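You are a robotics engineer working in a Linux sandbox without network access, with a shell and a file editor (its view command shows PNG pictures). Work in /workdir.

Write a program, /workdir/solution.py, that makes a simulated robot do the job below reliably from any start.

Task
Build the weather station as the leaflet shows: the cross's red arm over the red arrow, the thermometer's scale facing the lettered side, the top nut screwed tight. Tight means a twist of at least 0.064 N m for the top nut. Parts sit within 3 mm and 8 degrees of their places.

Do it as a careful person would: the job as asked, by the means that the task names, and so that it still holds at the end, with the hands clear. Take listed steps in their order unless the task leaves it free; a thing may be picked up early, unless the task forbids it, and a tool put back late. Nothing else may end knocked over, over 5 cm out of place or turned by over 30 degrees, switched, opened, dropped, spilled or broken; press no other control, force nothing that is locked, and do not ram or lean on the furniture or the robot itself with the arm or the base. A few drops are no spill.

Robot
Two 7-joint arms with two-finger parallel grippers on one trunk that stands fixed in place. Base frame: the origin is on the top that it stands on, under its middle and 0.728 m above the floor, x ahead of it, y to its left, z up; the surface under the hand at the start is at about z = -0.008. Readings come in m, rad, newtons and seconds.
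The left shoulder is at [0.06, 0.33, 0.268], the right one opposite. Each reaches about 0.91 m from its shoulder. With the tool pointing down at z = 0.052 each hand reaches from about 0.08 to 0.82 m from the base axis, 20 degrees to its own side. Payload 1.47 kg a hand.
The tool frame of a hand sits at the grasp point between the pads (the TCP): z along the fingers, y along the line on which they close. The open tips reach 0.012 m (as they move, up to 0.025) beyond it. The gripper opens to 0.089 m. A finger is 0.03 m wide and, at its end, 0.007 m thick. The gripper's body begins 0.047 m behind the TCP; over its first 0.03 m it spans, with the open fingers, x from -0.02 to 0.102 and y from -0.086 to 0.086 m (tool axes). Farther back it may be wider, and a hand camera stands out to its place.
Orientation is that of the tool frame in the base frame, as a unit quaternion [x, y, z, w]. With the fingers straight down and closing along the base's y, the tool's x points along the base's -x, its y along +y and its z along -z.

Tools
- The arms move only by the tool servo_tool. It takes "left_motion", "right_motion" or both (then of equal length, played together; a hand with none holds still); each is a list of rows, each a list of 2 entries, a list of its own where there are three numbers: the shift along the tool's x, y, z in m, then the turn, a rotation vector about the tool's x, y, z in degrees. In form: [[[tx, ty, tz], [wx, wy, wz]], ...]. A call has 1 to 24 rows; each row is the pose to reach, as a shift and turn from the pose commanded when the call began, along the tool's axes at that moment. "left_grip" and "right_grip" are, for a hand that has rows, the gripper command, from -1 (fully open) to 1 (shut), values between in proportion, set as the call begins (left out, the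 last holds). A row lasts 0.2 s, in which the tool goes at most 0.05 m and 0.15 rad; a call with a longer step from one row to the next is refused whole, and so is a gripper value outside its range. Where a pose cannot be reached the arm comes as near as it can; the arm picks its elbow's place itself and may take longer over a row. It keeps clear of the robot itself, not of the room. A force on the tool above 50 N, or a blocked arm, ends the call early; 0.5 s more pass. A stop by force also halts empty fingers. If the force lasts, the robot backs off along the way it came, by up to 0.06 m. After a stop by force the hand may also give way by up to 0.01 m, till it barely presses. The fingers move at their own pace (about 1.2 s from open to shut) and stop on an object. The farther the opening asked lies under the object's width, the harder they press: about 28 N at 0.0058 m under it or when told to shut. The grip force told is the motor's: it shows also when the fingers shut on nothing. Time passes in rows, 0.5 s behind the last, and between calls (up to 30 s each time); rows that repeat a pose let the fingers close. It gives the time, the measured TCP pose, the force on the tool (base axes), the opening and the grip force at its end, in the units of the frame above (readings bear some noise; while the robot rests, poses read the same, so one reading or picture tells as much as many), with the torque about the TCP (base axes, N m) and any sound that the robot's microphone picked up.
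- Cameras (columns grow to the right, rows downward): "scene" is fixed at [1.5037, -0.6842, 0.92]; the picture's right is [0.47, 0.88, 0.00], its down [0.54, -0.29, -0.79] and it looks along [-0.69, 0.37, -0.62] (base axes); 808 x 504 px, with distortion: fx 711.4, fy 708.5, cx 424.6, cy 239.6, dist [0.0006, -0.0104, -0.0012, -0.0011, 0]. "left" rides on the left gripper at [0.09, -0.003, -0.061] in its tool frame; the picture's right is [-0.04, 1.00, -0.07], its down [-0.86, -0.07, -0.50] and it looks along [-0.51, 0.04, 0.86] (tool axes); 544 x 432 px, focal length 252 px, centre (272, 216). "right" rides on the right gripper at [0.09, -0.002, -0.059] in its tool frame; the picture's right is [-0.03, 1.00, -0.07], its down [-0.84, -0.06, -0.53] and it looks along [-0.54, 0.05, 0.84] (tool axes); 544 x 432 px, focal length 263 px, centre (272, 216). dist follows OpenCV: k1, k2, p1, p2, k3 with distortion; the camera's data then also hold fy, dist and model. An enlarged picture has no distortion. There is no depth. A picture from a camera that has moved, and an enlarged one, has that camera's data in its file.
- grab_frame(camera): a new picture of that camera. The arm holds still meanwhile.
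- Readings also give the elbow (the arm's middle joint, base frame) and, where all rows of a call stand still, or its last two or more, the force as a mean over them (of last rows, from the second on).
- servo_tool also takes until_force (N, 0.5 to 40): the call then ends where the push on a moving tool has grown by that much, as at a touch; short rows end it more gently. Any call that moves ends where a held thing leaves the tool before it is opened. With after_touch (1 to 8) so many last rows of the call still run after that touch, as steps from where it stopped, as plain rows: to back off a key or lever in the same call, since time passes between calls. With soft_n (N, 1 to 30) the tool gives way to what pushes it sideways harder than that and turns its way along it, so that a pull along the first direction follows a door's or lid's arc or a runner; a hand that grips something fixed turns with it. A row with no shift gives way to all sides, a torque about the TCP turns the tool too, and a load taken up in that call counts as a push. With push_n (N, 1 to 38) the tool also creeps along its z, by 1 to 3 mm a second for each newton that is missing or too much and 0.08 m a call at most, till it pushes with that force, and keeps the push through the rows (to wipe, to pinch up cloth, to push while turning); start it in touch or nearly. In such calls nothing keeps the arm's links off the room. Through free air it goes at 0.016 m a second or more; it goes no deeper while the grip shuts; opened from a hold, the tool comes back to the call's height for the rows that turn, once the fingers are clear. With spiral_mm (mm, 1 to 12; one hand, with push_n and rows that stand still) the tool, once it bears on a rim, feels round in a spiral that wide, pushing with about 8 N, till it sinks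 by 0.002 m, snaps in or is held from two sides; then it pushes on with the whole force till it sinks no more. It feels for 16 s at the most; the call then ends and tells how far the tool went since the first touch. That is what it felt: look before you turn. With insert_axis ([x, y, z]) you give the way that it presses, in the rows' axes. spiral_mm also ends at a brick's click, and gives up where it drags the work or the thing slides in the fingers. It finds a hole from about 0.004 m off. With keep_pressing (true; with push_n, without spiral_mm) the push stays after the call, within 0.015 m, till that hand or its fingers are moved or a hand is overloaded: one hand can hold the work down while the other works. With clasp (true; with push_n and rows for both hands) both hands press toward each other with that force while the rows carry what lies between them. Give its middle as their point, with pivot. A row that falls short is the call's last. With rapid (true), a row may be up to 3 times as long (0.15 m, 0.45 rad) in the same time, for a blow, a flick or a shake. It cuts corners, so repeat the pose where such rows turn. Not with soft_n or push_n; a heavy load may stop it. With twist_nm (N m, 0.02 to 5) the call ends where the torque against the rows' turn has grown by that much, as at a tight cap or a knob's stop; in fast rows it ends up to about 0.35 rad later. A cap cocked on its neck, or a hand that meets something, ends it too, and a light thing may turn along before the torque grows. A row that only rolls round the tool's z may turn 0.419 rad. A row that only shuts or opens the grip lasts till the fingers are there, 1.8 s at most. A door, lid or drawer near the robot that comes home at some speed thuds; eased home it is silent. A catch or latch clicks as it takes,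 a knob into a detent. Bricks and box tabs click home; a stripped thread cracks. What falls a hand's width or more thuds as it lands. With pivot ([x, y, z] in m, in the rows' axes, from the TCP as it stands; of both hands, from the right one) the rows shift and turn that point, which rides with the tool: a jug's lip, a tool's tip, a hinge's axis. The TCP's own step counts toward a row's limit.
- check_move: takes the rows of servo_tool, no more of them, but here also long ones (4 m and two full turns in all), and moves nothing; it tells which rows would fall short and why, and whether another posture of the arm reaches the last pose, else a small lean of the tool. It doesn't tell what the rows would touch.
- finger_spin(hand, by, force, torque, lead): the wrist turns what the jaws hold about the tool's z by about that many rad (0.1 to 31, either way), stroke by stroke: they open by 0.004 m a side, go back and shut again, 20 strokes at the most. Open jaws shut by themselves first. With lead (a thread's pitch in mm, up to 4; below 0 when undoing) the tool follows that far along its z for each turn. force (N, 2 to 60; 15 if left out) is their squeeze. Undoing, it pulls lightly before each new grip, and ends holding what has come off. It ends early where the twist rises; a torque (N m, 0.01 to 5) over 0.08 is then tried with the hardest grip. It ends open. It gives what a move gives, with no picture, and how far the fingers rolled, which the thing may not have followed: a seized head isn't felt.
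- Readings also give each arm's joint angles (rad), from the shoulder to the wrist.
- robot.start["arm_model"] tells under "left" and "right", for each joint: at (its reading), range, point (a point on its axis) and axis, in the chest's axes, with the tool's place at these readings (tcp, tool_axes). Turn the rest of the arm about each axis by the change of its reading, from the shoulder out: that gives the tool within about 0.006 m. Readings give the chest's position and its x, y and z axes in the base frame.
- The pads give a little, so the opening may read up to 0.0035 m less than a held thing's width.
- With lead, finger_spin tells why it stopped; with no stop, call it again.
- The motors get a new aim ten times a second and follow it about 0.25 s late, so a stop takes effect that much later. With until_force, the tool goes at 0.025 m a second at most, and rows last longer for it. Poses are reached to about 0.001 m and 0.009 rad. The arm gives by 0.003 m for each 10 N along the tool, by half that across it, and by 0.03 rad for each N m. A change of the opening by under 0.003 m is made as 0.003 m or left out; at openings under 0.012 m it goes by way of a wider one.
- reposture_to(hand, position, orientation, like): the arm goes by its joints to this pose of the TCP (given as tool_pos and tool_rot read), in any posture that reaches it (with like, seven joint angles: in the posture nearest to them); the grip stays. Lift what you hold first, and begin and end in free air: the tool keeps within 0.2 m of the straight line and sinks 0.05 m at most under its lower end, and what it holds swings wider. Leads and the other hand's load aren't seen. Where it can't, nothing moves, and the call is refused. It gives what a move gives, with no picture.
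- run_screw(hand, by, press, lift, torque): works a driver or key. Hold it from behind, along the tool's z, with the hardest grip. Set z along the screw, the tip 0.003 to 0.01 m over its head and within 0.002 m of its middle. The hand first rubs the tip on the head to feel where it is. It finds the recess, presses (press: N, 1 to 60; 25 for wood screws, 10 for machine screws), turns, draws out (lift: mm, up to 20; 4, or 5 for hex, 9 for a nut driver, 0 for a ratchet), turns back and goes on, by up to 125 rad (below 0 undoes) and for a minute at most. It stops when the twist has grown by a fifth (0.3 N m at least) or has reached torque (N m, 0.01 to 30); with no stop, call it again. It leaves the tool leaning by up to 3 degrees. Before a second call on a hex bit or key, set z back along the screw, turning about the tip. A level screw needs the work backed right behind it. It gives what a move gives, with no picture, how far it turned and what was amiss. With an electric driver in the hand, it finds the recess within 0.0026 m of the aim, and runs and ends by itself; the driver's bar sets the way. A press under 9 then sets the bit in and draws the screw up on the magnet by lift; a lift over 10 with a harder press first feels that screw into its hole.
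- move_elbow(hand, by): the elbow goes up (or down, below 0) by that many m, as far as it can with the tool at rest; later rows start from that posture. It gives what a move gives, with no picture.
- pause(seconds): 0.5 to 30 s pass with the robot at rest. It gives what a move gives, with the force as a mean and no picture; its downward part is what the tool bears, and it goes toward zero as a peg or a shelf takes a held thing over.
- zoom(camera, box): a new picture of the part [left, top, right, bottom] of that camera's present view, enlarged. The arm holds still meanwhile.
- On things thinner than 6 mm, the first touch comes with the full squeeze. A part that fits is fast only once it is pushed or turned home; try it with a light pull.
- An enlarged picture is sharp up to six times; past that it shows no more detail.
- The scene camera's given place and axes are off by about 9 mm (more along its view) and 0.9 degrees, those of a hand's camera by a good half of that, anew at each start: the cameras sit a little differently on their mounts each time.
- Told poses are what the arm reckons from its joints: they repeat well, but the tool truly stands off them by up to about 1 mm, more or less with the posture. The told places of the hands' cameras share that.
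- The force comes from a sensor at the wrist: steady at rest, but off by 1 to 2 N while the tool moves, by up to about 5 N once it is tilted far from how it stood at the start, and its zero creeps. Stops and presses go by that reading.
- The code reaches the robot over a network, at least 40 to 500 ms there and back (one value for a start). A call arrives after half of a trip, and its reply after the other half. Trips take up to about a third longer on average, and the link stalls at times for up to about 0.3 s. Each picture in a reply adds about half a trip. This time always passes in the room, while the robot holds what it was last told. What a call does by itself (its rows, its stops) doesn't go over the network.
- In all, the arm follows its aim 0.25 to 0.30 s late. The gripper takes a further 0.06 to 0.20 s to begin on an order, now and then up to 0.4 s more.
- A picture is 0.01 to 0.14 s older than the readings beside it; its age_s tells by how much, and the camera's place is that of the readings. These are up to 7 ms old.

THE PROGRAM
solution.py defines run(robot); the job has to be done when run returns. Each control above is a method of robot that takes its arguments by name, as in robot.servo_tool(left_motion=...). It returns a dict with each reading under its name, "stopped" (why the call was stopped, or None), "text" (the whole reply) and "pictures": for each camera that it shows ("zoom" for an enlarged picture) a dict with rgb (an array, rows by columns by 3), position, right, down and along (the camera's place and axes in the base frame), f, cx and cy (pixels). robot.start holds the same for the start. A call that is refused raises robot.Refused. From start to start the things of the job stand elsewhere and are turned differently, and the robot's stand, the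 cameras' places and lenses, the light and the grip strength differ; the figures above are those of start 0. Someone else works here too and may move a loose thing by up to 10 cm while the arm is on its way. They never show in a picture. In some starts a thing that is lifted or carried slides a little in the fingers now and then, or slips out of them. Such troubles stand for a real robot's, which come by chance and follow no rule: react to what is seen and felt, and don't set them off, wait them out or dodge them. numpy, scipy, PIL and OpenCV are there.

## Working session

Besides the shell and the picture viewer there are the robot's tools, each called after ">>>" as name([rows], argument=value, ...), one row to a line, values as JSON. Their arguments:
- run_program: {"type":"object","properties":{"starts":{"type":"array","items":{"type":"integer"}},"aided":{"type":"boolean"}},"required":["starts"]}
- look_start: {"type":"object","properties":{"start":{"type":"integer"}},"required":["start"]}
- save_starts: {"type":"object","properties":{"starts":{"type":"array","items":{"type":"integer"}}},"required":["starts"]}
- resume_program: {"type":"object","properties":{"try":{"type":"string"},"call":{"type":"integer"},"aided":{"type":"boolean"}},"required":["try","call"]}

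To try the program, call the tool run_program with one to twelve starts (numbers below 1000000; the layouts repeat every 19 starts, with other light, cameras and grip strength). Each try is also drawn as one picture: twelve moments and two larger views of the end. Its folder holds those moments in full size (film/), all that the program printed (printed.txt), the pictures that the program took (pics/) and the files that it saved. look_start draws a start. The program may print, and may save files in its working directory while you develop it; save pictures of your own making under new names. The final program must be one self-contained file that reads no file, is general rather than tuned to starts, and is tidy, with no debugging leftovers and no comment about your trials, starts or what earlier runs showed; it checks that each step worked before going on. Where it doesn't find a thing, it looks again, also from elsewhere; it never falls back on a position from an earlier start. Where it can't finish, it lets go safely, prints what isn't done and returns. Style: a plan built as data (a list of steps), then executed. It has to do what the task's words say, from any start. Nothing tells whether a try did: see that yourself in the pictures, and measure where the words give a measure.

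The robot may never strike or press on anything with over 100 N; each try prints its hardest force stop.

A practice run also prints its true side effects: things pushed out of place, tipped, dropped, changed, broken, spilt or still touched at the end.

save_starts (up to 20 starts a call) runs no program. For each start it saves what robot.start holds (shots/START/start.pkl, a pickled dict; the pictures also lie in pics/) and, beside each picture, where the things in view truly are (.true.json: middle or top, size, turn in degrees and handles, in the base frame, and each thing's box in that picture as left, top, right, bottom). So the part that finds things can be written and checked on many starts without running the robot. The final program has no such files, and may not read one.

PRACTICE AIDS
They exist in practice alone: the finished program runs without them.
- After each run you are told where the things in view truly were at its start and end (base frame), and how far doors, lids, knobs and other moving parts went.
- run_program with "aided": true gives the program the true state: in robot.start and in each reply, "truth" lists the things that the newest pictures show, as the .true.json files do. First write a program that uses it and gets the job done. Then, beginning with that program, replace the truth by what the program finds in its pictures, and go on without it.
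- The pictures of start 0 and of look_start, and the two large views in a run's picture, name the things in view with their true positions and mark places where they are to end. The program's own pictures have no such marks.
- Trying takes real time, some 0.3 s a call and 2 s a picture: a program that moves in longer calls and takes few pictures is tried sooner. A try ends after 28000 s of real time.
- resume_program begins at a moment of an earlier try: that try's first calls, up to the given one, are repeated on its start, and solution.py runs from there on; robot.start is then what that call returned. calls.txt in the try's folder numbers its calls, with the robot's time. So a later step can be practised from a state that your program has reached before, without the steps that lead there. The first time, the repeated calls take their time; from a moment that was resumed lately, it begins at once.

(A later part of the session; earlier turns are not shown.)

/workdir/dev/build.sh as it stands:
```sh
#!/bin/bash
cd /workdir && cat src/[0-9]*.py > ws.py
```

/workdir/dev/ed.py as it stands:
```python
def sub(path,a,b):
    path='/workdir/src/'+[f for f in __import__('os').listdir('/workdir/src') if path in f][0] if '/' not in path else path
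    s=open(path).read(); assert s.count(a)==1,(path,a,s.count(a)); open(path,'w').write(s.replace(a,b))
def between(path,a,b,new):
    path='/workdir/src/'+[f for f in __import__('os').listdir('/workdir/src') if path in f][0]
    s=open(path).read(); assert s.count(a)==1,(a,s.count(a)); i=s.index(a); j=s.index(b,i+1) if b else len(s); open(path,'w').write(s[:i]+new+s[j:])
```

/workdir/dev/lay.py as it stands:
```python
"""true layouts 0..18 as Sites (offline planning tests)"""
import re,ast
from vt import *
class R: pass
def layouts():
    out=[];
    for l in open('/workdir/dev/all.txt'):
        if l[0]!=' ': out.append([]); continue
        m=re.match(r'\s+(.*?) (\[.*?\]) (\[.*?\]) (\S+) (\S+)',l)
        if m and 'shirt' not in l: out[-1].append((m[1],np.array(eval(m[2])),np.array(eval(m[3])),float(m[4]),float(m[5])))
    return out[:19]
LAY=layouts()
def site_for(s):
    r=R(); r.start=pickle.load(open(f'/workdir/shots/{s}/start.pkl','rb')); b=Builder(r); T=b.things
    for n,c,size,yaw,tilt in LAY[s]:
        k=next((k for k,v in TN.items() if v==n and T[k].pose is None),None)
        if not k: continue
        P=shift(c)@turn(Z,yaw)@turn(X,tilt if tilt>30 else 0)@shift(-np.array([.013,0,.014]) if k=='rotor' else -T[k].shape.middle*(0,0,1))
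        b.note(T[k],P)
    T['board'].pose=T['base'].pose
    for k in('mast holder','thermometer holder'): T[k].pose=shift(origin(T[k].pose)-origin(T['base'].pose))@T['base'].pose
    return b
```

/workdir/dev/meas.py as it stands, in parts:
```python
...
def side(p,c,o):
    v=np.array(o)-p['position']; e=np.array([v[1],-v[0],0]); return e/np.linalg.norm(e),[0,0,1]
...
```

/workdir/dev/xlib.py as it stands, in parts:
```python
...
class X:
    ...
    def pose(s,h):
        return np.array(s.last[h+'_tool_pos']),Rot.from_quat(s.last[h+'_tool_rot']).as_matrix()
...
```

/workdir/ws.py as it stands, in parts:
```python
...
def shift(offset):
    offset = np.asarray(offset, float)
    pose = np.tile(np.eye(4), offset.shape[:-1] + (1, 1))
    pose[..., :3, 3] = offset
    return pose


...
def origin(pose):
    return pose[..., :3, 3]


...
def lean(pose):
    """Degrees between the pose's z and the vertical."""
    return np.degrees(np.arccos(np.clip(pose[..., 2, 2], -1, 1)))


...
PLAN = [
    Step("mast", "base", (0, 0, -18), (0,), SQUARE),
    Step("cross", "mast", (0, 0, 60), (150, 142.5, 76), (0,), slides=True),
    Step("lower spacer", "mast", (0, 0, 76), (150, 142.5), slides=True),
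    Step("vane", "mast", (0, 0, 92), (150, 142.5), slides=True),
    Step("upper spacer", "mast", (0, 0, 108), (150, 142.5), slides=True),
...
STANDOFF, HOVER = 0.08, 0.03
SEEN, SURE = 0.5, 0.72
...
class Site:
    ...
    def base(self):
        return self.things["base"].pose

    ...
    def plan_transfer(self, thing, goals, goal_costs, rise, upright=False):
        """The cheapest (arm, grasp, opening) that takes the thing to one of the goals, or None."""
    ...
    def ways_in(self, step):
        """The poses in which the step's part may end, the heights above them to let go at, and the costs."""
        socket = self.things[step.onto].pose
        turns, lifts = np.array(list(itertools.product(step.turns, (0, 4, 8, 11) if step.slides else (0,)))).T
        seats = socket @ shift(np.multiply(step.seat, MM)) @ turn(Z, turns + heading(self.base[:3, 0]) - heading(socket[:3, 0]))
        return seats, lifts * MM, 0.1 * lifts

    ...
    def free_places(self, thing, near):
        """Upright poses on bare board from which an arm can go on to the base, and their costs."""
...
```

```bash
cd /workdir/dev && python3 -c "
from ed import *
sub('60_site','SEEN, SURE = 0.5, 0.72','SEEN, SURE = 0.62, 0.8')
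sub('60_site','if score < 0.8 * SEEN:','if score < 0.7 * SEEN:')
sub('80_builder','return score > SURE and norm(origin(pose) - origin(base.pose))','return score > SEEN and norm(origin(pose) - origin(base.pose))')
"; bash build.sh; python3 sv.py | head -1; cat > pl.py <<'E'
from lay import *
for s in map(int,sys.argv[1:]) if sys.argv[1:] else range(19):
    b=site_for(s); o=[]; t0=time.time()
    for st in PLAN:
        th=b.things[st.part]; seats,lifts,costs=b.site.ways_in(st); goals=shift(np.outer(lifts,Z))@seats
        pl=b.site.plan_transfer(th,goals,costs,st.way+HOVER,st.screwed); rel=''
        if not pl: pl=b.site.plan_transfer(th,*b.site.free_places(th,origin(b.site.base)),.05); rel='~'
        if pl:
            a,g,op=pl; a.board=1; tl=180-lean(th.pose@g); o.append(f'{rel}{st.part[:3]}:{a.side[0]}'+(f'{tl:.0f}' if tl>3 else '')+('n' if op*1e3<th.kind.width+11 else ''))
        else: o.append(st.part.upper()+'!')
        th.pose=seats[0]; th.fitted=True
    print(s,*o,f'{time.time()-t0:.0f}s')
E
python3 pl.py
```

```text
010s0 base0.97 lea.73X .69X the.86/1 mas.92 fun.92 rot.96 van.94 cro.92 tub nut.97 low.96 upp.96 .69X 7s
0 mas:r cro:l low:r van:l upp:r ROTOR! ~nut:l10 tub:l fun:r20 the:r10 7s
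1 mas:r cro:r low:r van:r upp:r rot:r nut:r tub:r fun:r the:r 3s
2 mas:r cro:r20 low:r van:r upp:l rot:l nut:l tub:r fun:l the:l 3s
3 mas:r cro:r20 low:r van:r upp:l rot:l nut:l tub:l fun:l the:l 2s
4 mas:r cro:r low:l van:r10 upp:r rot:r nut:r tub:r30 fun:l the:r 4s
5 mas:r cro:r20 low:r van:r upp:l rot:l nut:l tub:l fun:l the:l 3s
6 mas:r cro:r low:r van:r upp:l rot:l nut:l tub:l fun:l the:l 3s
7 mas:r cro:r low:r van:r upp:l rot:l nut:r tub:l fun:l the:l 3s
8 mas:r cro:r low:r van:r upp:l rot:l nut:l tub:l fun:l the:l 3s
9 mas:r cro:r low:r van:r10 upp:r rot:r ~nut:r20 tub:r fun:r the:r 5s
10 mas:r cro:r low:r van:r20 upp:r10 rot:r ~nut:l tub:r fun:r the:r 4s
11 mas:r cro:l low:r van:r upp:l rot:l nut:l tub:l10 fun:l the:l 2s
12 mas:r cro:r low:r VANE! upp:r rot:r nut:r tub:r fun:r the:r 3s
13 mas:r cro:r low:r van:r upp:l rot:l nut:l tub:l fun:l the:l 2s
14 mas:r cro:r low:r van:r30 upp:r rot:r nut:r tub:r fun:r the:r 3s
15 mas:r cro:r20 low:r van:r upp:l rot:l nut:l tub:l fun:l the:l 2s
16 mas:r cro:r low:r van:r upp:l rot:l nut:l tub:l fun:r the:l 3s
17 mas:r cro:r low:r van:r upp:r rot:r nut:r tub:r fun:r the:r 2s
18 mas:r cro:r low:r10 van:r upp:l rot:l nut:l tub:l fun:l25 the:l 3s
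```

```bash
cd /workdir && ls && wc -l src/* && cat src/50_plan.py src/60_site.py
```

```text
dev
pics
runs
shots
solution.py
src
start0
ws.py
   14 src/00_head.py
   78 src/10_geometry.py
  166 src/20_shapes.py
  266 src/30_vision.py
  286 src/40_arm.py
  106 src/50_plan.py
  299 src/60_site.py
  138 src/70_eyes.py
  367 src/80_builder.py
 1720 total
# ---------------------------------------------------------------------------
# The kit and the plan. Lengths are in millimetres and angles in degrees here.
# ---------------------------------------------------------------------------

ANY_WAY = tuple(range(0, 360, 15))
SQUARE = (0, 90, 180, 270)


@dataclass(frozen=True, eq=False)
class Kind:
    shape: Shape
    spot: tuple = None          # colour, point and radius of the patch that gives it away in a picture
    period: int = 360           # the turn after which it looks the same; 0 if it is round
    rests: tuple = (0,)         # the turns about its x in which it can lie
    width: float = 0            # between the pads
    pinch: float = 0            # the height on its axis at which the pads take it
    depth: float = 0            # how far the finger tips reach past that
    squeeze: float = 8          # how far under the width the jaws are told to go
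    headings: tuple = ANY_WAY   # the directions that the tool's x may have on it
    offsets: tuple = (0, -8, 8)  # where its axis may lie along the pads
    rolls: bool = False         # it can turn about its axis as the pads close
    play: float = 0.3           # how far it may lean where it stands
    holder: Shape = None        # the block that it comes in

    @cached_property
    def packed(self):
        return self.shape + self.holder if self.holder else self.shape

    @cached_property
    def grasps(self):
        """Tool poses in the thing's frame, and what each costs for being leant or off centre; cheapest first."""
        direction, tilt, offset = np.array(list(itertools.product(self.headings, range(-60, 61, 10), self.offsets))).T
        back = self.depth * MM - tip_reach(self.width * MM)
        tools = (shift(Z * self.pinch * MM) @ turn(Z, direction) @ turn(Y, tilt) @ DOWNWARD
                 @ shift(np.outer(offset * MM, X) + back * Z))
        costs = 0.15 * abs(tilt) + 0.2 * abs(offset)
        fits = box_gaps(tools, gripper_boxes((self.width + 4) * MM), as_balls(self.shape.cloud)) > MM
        order = np.argsort(costs[fits], kind="stable")
        return tools[fits][order], costs[fits][order]


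@dataclass(frozen=True)
class Step:
    part: str
    onto: str                   # the thing that takes the part; the figures are in its frame
    seat: tuple                 # where the part's foot ends
    ledges: tuple               # the heights at which its foot may catch on the way in, from the top down
    turns: tuple = ANY_WAY      # how the part may be turned against the base
    slides: bool = False        # it may be let go short of its seat, and slides home
    screwed: bool = False

    @property
    def way(self):
        """The metres from the first ledge to the seat."""
        return (self.ledges[0] - self.seat[2]) * MM

    @property
    def free_way(self):
        """The metres above the seat from which nothing can hold the part up."""
        return (self.ledges[-1] - self.seat[2] - 4.5) * MM


FIXTURES = {
    "base": Kind(BASE, ("green", (0, 0, 0), 50)),
    "board": Kind(BOARD),
    "leaflet": Kind(LEAFLET, ("green", (120, -72, 44), 35)),
}

SPACERS = Kind(SPACER, ("black", (0, 0, 8), 9), 0, (0, 90), width=18, pinch=12, depth=5)

# Large things come first, so that they are known when small ones of their colour are sought.
PARTS = {
    "thermometer": Kind(THERMOMETER, ("amber", (0, 0, 10), 22), width=8, pinch=79, depth=11,
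                        headings=(0, 180), play=1.5, holder=THERMOMETER_HOLDER),
    "mast": Kind(MAST, ("amber", (0, 0, 10), 25), 90, width=8, pinch=130, depth=25,
                 rolls=True, play=1.5, holder=MAST_HOLDER),
    "funnel": Kind(FUNNEL, ("blue", (0, 0, 22), 25), 0, (0, 60, 180), width=54.8, pinch=26, depth=7, squeeze=6),
    "rotor": Kind(ROTOR, ("yellow", (0, 0, 12), 12), 120, width=24, pinch=12, depth=6,
                  headings=tuple(range(0, 360, 60)), offsets=(-12, -9, -6, 6, 9, 12), rolls=True),
    "vane": Kind(VANE, ("red", (0, 0, 10), 12), width=24, pinch=11, depth=5,
                 headings=(-15, 0, 15, 165, 180, 195), rolls=True),
    "cross": Kind(CROSS, ("red", (0, 48, 4), 9), width=26, pinch=13, depth=4, headings=SQUARE, offsets=(0, -6, 6)),
    "tube": Kind(TUBE, ("striped", (0, 0, 42), 20), 0, (0, 90), width=40, pinch=63, depth=13, squeeze=6),
    "nut": Kind(NUT, ("blue", (0, 0, 10), 13), 30, width=25.5, pinch=10, depth=5),
    "lower spacer": SPACERS,
    "upper spacer": SPACERS,
}

# The base's y points along the red arrow. So does the cross's red arm, and the thermometer's scale is on its -y.
PLAN = [
    Step("mast", "base", (0, 0, -18), (0,), SQUARE),
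    Step("cross", "mast", (0, 0, 60), (150, 142.5, 76), (0,), slides=True),
    Step("lower spacer", "mast", (0, 0, 76), (150, 142.5), slides=True),
    Step("vane", "mast", (0, 0, 92), (150, 142.5), slides=True),
    Step("upper spacer", "mast", (0, 0, 108), (150, 142.5), slides=True),
    Step("rotor", "mast", (0, 0, 124), (150, 142.5), slides=True),
    Step("nut", "mast", (0, 0, 142), (150,), screwed=True),
    Step("tube", "base", (-105, 0, -18), (0,)),
    Step("funnel", "tube", (0, 0, 65), (75,)),
    Step("thermometer", "base", (105, 0, -18), (0,), (0,)),
]

NUT_TORQUE = 0.1    # N m
THREAD_PITCH = 1.25


# ---------------------------------------------------------------------------
# The site: where things are believed to be, and where an arm has room among them.
# ---------------------------------------------------------------------------

BASE_HEIGHT, BOARD_HEIGHT = 28 * MM, 9 * MM
TRUNK = np.array([(0, 0, 0.02, 0.065), (-0.02, 0, 0.09, 0.07)] + [(-0.01, 0, z, 0.04) for z in np.arange(0.15, 0.9, 0.04)])
STANDOFF, HOVER = 0.08, 0.03
SEEN, SURE = 0.62, 0.8


@dataclass(eq=False)
class Thing:
    name: str
    kind: Kind
    pose: np.ndarray = None
    fitted: bool = False
    poor_grasps: list = field(default_factory=list)

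    @property
    def shape(self):
        return self.kind.shape

    @property
    def middle(self):
        return apply_one(self.pose, self.shape.middle)

    @property
    def corners(self):
        return apply(self.pose, self.shape.corners)


class Site:
    def __init__(self, arms):
        self.arms = arms
        self.things = {name: Thing(name, kind) for name, kind in {**FIXTURES, **PARTS}.items()}

    @property
    def base(self):
        return self.things["base"].pose

    def known(self, *but):
        return [thing for thing in self.things.values() if thing.pose is not None and thing not in but]

    def bodies(self, *but):
        return [(thing.shape, thing.pose) for thing in self.known(self.things["board"], *but)]

    def outside(self, name, points):
        """How far points lie outside the footprint of the base or the board; below 0 inside."""
        shape, pose = self.things[name].shape, self.things[name].pose
        local = apply(inv(pose), np.reshape(points, (-1, 3))) - shape.middle
        return (abs(local) - np.ptp(shape.corners, axis=0) / 2)[:, :2].max(1).reshape(np.shape(points)[:-1])

    def ground(self, points, margin=0.0):
        """The height of the base, the board or the table under each point."""
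        return (origin(self.base)[2] - BASE_HEIGHT * (self.outside("base", points) > margin)
                - BOARD_HEIGHT * (self.outside("board", points) > margin))

    def floor(self, points):
        """The height that a hand keeps above: that of the ground, plus the tallest thing not yet found."""
        missing = [np.ptp(thing.shape.corners[:, 2]) for thing in self.things.values() if thing.pose is None]
        return self.ground(points, 2 * MM) + max(missing, default=0)

    def rebase(self, board):
        """Moves all beliefs along with the board to its better known pose. Gives that move."""
        move = board @ inv(self.things["board"].pose)
        for thing in self.known():
            thing.pose = move @ thing.pose
        return move

    def obstacles(self, arm, *but):
        clouds = [as_balls(apply(thing.pose, thing.shape.cloud), 0.012 * (thing.name == "leaflet"))
                  for thing in self.known(self.things["board"], *but)]
        return np.vstack([TRUNK, *clouds] + [other.at_rest for other in self.arms if other is not arm])

    def room(self, arm, tools, boxes, balls, least_ease=0):
        """For each tool pose: the arm's ease, the gap round the gripper and the gap round the links."""
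        joints, ease = arm.postures(tools)
        hand_gap, link_gap = np.zeros((2, len(tools)))
        live = ease >= least_ease
        if live.any():
            corners = np.vstack([block(*box) * (1, side, 1) for box in boxes for side in (-1, 1)])
            corners = apply(tools[live], corners)
            hand_gap[live] = np.minimum(box_gaps(tools[live], boxes, np.vstack([balls, arm.column])),
                                        (corners[..., 2] - self.floor(corners)).min(1))
            link_gap[live] = ball_gaps(arm.link_balls(joints[live]), balls)
        return ease, hand_gap, link_gap

    def effort(self, arm, stations, opening, balls):
        """What it costs to pass through the stations (stacks of tool poses); infinite where it is not safe."""
        cost = np.zeros(len(stations[0]))
        for tools in stations:
            live = np.isfinite(cost)
            if live.any():
                ease, hand_gap, link_gap = self.room(arm, tools[live], gripper_boxes(opening), balls, 1)
                strain = 2 * ramp(ease, 4, 1) ** 2 + 4 * ramp(hand_gap, 5 * MM, MM) + 4 * ramp(link_gap, 0.04, 0.005)
                safe = (ease >= 1) & (hand_gap > 1.5 * MM) & (link_gap > 0.005)
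                cost[live] = np.where(safe, np.maximum(cost[live], strain), np.inf)
        return cost

    def pick_effort(self, arm, thing, grasps, opening):
        tools = thing.pose @ grasps
        stations = [tools, tools @ shift(-STANDOFF * Z), tools @ shift(-0.025 * Z), shift(0.05 * Z) @ tools]
        cost = self.effort(arm, stations, opening, self.obstacles(arm))
        for poor in thing.poor_grasps:
            cost += 3 * (abs(tools[:, :3, 1] @ poor[:3, 1]) > 0.9)
        for i in np.flatnonzero(np.isfinite(cost)):
            cost[i] += 4 * self.hidden_share(thing, stations[1][i] @ arm.mount)
        return cost

    def put_effort(self, arm, thing, grasp, goals, rise):
        tools = goals @ grasp
        stations = [tools, shift(rise * Z) @ tools, shift(0.025 * Z) @ tools]
        return self.effort(arm, stations, (thing.kind.width + 12) * MM, self.obstacles(arm, thing))

    def hidden_share(self, thing, eye):
        points = apply(thing.pose, thing.shape.skin[::50])
        near = [other for other in self.known(thing, self.things["board"])
                if norm(other.middle - thing.middle) < other.shape.radius + 0.12]
        return np.mean(np.any([other.shape.hides(other.pose, origin(eye), points) for other in near], axis=0))

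    def plan_transfer(self, thing, goals, goal_costs, rise, upright=False):
        """The cheapest (arm, grasp, opening) that takes the thing to one of the goals, or None."""
        grasps, grasp_costs = thing.kind.grasps
        best, least = None, np.inf
        arms = sorted(self.arms, key=lambda arm: arm.reluctance(thing.middle))
        for level in np.unique(grasp_costs[:1] if upright else grasp_costs):
            group = grasps[grasp_costs == level]
            for arm, (spare, narrow) in itertools.product(arms, ((18, 0), (10, 1))):
                fixed = level + narrow + arm.reluctance(thing.middle)
                if fixed >= least:
                    continue
                opening = (thing.kind.width + spare) * MM
                costs = fixed + self.pick_effort(arm, thing, group, opening)
                for i in np.argsort(costs)[:2 if len(goals) > 20 else 8]:
                    if costs[i] < least:
                        total = costs[i] + (goal_costs + self.put_effort(arm, thing, group[i], goals, rise)).min()
                        if total < least:
                            best, least = (arm, group[i], opening), total - 0.3
        return best

    def ways_in(self, step):
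        """The poses in which the step's part may end, the heights above them to let go at, and the costs."""
        socket = self.things[step.onto].pose
        turns, lifts = np.array(list(itertools.product(step.turns, (0, 4, 8, 11) if step.slides else (0,)))).T
        seats = socket @ shift(np.multiply(step.seat, MM)) @ turn(Z, turns + heading(self.base[:3, 0]) - heading(socket[:3, 0]))
        return seats, lifts * MM, 0.1 * lifts

    def move_base(self, pose):
        """Moves the beliefs about the base and all that is built on it."""
        move = pose @ inv(self.base)
        for thing in self.known():
            if thing.fitted or thing.name == "base":
                thing.pose = move @ thing.pose

    def neighbours(self, thing):
        """The loose things and holders that stand within a finger's reach of this one."""
        return [other for other in self.known(thing) if other.name not in FIXTURES and not other.fitted
                and norm((apply(other.pose, other.shape.cloud) - thing.middle)[:, :2], axis=1).min() < 0.06]

    def way_out(self, thing):
        """How far a thing has to go straight up to be free of what it stands in or on."""
        tops = [other.corners[:, 2].max() for other in self.known(thing)
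                if norm((origin(other.pose) - origin(thing.pose))[:2]) < 0.02]
        return max([0.04] + [top - thing.corners[:, 2].min() + 0.02 for top in tops])

    def free_places(self, thing, near):
        """Upright poses on bare board from which an arm can go on to the base, and their costs."""
        grid = apply(self.base, block(np.arange(-0.36, 0.37, 0.02), np.arange(-0.15, 0.12, 0.02), [-BASE_HEIGHT]))
        radius = norm(thing.shape.corners[:, :2], axis=1).max()
        taken = np.vstack([apply(other.pose, other.shape.cloud) for other in self.known(thing, self.things["board"])])
        space = np.minimum(cdist(grid[:, :2], taken[:, :2]).min(1) - radius, 0.02 - self.outside("board", grid))
        reach = np.min([np.maximum(abs(norm((grid - arm.shoulder)[:, :2], axis=1) - 0.48),
                                   norm((origin(self.base) - arm.shoulder)[:2]) - 0.52) for arm in self.arms], axis=0)
        costs = 3 * ramp(space, 0.07, 0.02) + 3 * norm(grid - near, axis=1) + 100 * ((space < 0.02) | (reach > 0.17))
        chosen = []
        for i in np.argsort(costs):
            if costs[i] < 100 and len(chosen) < 5 and all(norm(grid[i] - grid[j]) > 0.08 for j in chosen):
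                chosen.append(i)
        turns = turn(Z, np.arange(0, 360, 30))
        return (shift(grid[chosen])[:, None] @ turns).reshape(-1, 4, 4), np.repeat(costs[chosen], len(turns))

    def lookouts(self, arm, point, distance):
        """Tool poses in free air from which the arm's camera looks at the point, from this far or farther."""
        direction, pitch, bank = np.array(list(itertools.product(range(0, 360, 30), (0, -20, 20), (0, -15, 15)))).T
        for farther in (0, 0.06, 0.12, 0.2, 0.3):
            slant = 1 + 4 * farther
            tools = (shift(point) @ turn(Z, direction) @ DOWNWARD @ turn(Y, slant * pitch) @ turn(X, slant * bank)
                     @ shift(-apply_one(arm.mount, (distance + farther) * unit(np.array([0, -0.15, 1])))))
            ease, hand_gap, link_gap = self.room(arm, tools, gripper_boxes(FULL_OPENING), self.obstacles(arm), 2)
            tools = tools[(ease >= 2) & (np.minimum(hand_gap, link_gap) >= 0.035)]
            if len(tools) >= 8:
                return tools
        raise Trouble(f"the {arm.side} arm has no place to look from")

    def varied_lookouts(self, arm, point, count):
        """Some lookouts that differ as much as they can, in the order of the wrist's roll."""
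        tools = self.lookouts(arm, point, 0.28)
        apart = cdist(*[tools[:, :3, :3].reshape(-1, 9)] * 2)
        chosen = [apart.sum(1).argmin()]
        while len(chosen) < count:
            chosen.append(apart[chosen].min(0).argmax())
        return sorted(tools[chosen], key=lambda tool: arm.to_polar(tool)[3])

    def best_lookout(self, arm, thing):
        tools = self.lookouts(arm, thing.middle, 0.2 + thing.shape.radius)
        polar = arm.to_polar(tools)
        costs = 0.01 * norm(polar[:, 4:], axis=1) + 0.002 * abs(polar[:, 3] - arm.to_polar(arm.tool)[3])
        return tools[np.argmin(costs + [4 * self.hidden_share(thing, tool @ arm.mount) for tool in tools])]

    def route(self, arm, goal):
        """The lowest way for the tool to the goal that keeps well clear of everything."""
        boxes = gripper_boxes(arm.opening)
        if arm.load:
            load = apply(arm.held, arm.load.shape.corners)
            load[:, 1] = abs(load[:, 1])
            boxes = np.vstack([boxes, [np.column_stack([load.min(0) * (1, 0, 1), load.max(0)])]])
        balls = self.obstacles(arm, arm.load)
        ends = np.array([arm.tool, goal])
        _, hand_ends, link_ends = self.room(arm, ends, boxes, balls, -1)
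        farthest = arm.to_polar(ends)[:, 1].max()
        best, least = None, 0.012
        for height in np.arange(origin(ends)[:, 2].min(), 0.52, 0.035):
            for distance in [1] + [d for d in (0.58, 0.45) if d < farthest]:
                path = arm.swing(goal, height, distance)
                if arm.postures(path)[1][len(path) // 8:].min() <= 0:
                    continue
                _, hand_gap, link_gap = self.room(arm, path, boxes, balls, -1)
                away = 0.15 * cdist(origin(path), origin(ends))
                lack = max((np.minimum((hand_ends + away).min(1) - 3 * MM, 0.025) - hand_gap).max(),
                           (np.minimum((link_ends + away).min(1) - 3 * MM, 0.03) - link_gap).max())
                if lack <= 0:
                    return path
                if lack < least and min(hand_gap.min(), link_gap.min()) > 0:
                    best, least = path, lack
        if best is None:
            raise Trouble(f"there is no clear way for the {arm.side} arm")
        return best

    def swivel_for(self, arm, path):
        """The swivel of the elbow to set out with, so that the shoulder and the links stay clear along a path."""
        swivels = np.array([arm.joints[2], 0.3, 0, -0.3, -0.6, -0.9, -1.2])
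        starts, ease = arm.postures(np.tile(arm.tool, (len(swivels), 1, 1)), swivels)
        starts[0], ease[0] = arm.joints, 1
        tracks = arm.drift(starts, path)
        joints = tracks.reshape(-1, 7)
        gaps = ball_gaps(np.hstack([arm.link_balls(joints), arm.housing(joints)]), self.obstacles(arm, arm.load))
        strain = 400 * np.maximum(0.008 - gaps, 0) + 4 * ramp(arm.leeway(joints), 0.15, -0.1)
        costs = strain.reshape(tracks.shape[:2]).max(1) + tracks[:, -1, 2] ** 2 + 0.7 * (swivels != swivels[0])
        return swivels[np.where(ease > 0, costs, np.inf).argmin()]

    def laid(self, shape, pose, point, view):
        """The pose moved along the sight of one of the shape's points until it stands on the ground."""
        pixel, attitude = view.project(apply_one(pose, point)), shift(-origin(pose)) @ pose
        above = apply_one(attitude, point)[2] - apply(attitude, shape.corners)[:, 2].min()
        for _ in range(2):
            level = 0 if self.base is None else self.ground(apply_one(pose, shape.middle * Z))
            if shape is BASE and self.base is not None:
                level = origin(self.base)[2] - BASE_HEIGHT
            pose = shift(view.lands(pixel, level + above) - apply_one(attitude, point)) @ attitude
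        return pose

    def search(self, thing, view, centre, extent):
        """Looks through a view for the thing, within the extent of the centre.
        Gives (agreement, pose) for each likely place, best first."""
        kind = thing.kind
        shape = kind.shape if f"{thing.name} holder" in self.things else kind.packed
        colour, anchor, radius = kind.spot[0], np.array(kind.spot[1]) * MM, kind.spot[2] * MM
        bodies = self.bodies(thing)

        def astray(points):
            if thing.name in FIXTURES:
                return 0
            return np.maximum(self.outside("board", points) - 0.08, 0)

        def examine(spot, rest):
            period = kind.period if rest % 180 == 0 else 360
            grain = max(shape.radius / 32 * (period > 0), 0.7 * MM)
            guesses = shift(spot) @ turn(Z, np.arange(0, period or 1, 4)) @ turn(X, rest) @ shift(-anchor)
            score, pose = lock_on(shape, [self.laid(shape, guess, anchor, view) for guess in guesses],
                                  view, bodies, 1.6 * radius, grain)[0]
            if score < 0.7 * SEEN:
                return 0, pose
            pose = refine(shape, self.laid(shape, pose, shape.middle, view), [view], bodies,
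                          (0.01, 0.01, 0.0005, 0.3, 0.3, 5 * (period > 0)), (3 * grain, 1.5 * grain, max(grain / 2, MM)))
            middle = apply_one(pose, shape.middle)
            if not view.shows(middle[None], bodies)[0] or view.shows(apply(pose, shape.skin), bodies).mean() < 0.5:
                return 0, pose
            return agreement(shape, pose, view, bodies) - 0.03 * (rest != 0) - 0.5 * astray(middle), pose

        spots = blobs(view, colour, radius, centre[2] + anchor[2] - shape.corners[:, 2].min(), centre, extent)
        spots = spots[view.shows(spots, bodies) & (astray(spots) < 0.17)]
        found = []
        for spot in spots[:8]:
            found.append(max((examine(spot, rest) for rest in kind.rests), key=by_score))
            if found[-1][0] > SURE and not shape.clear:
                break
        return sorted((item for item in found if item[0] > SEEN), key=by_score, reverse=True)
```

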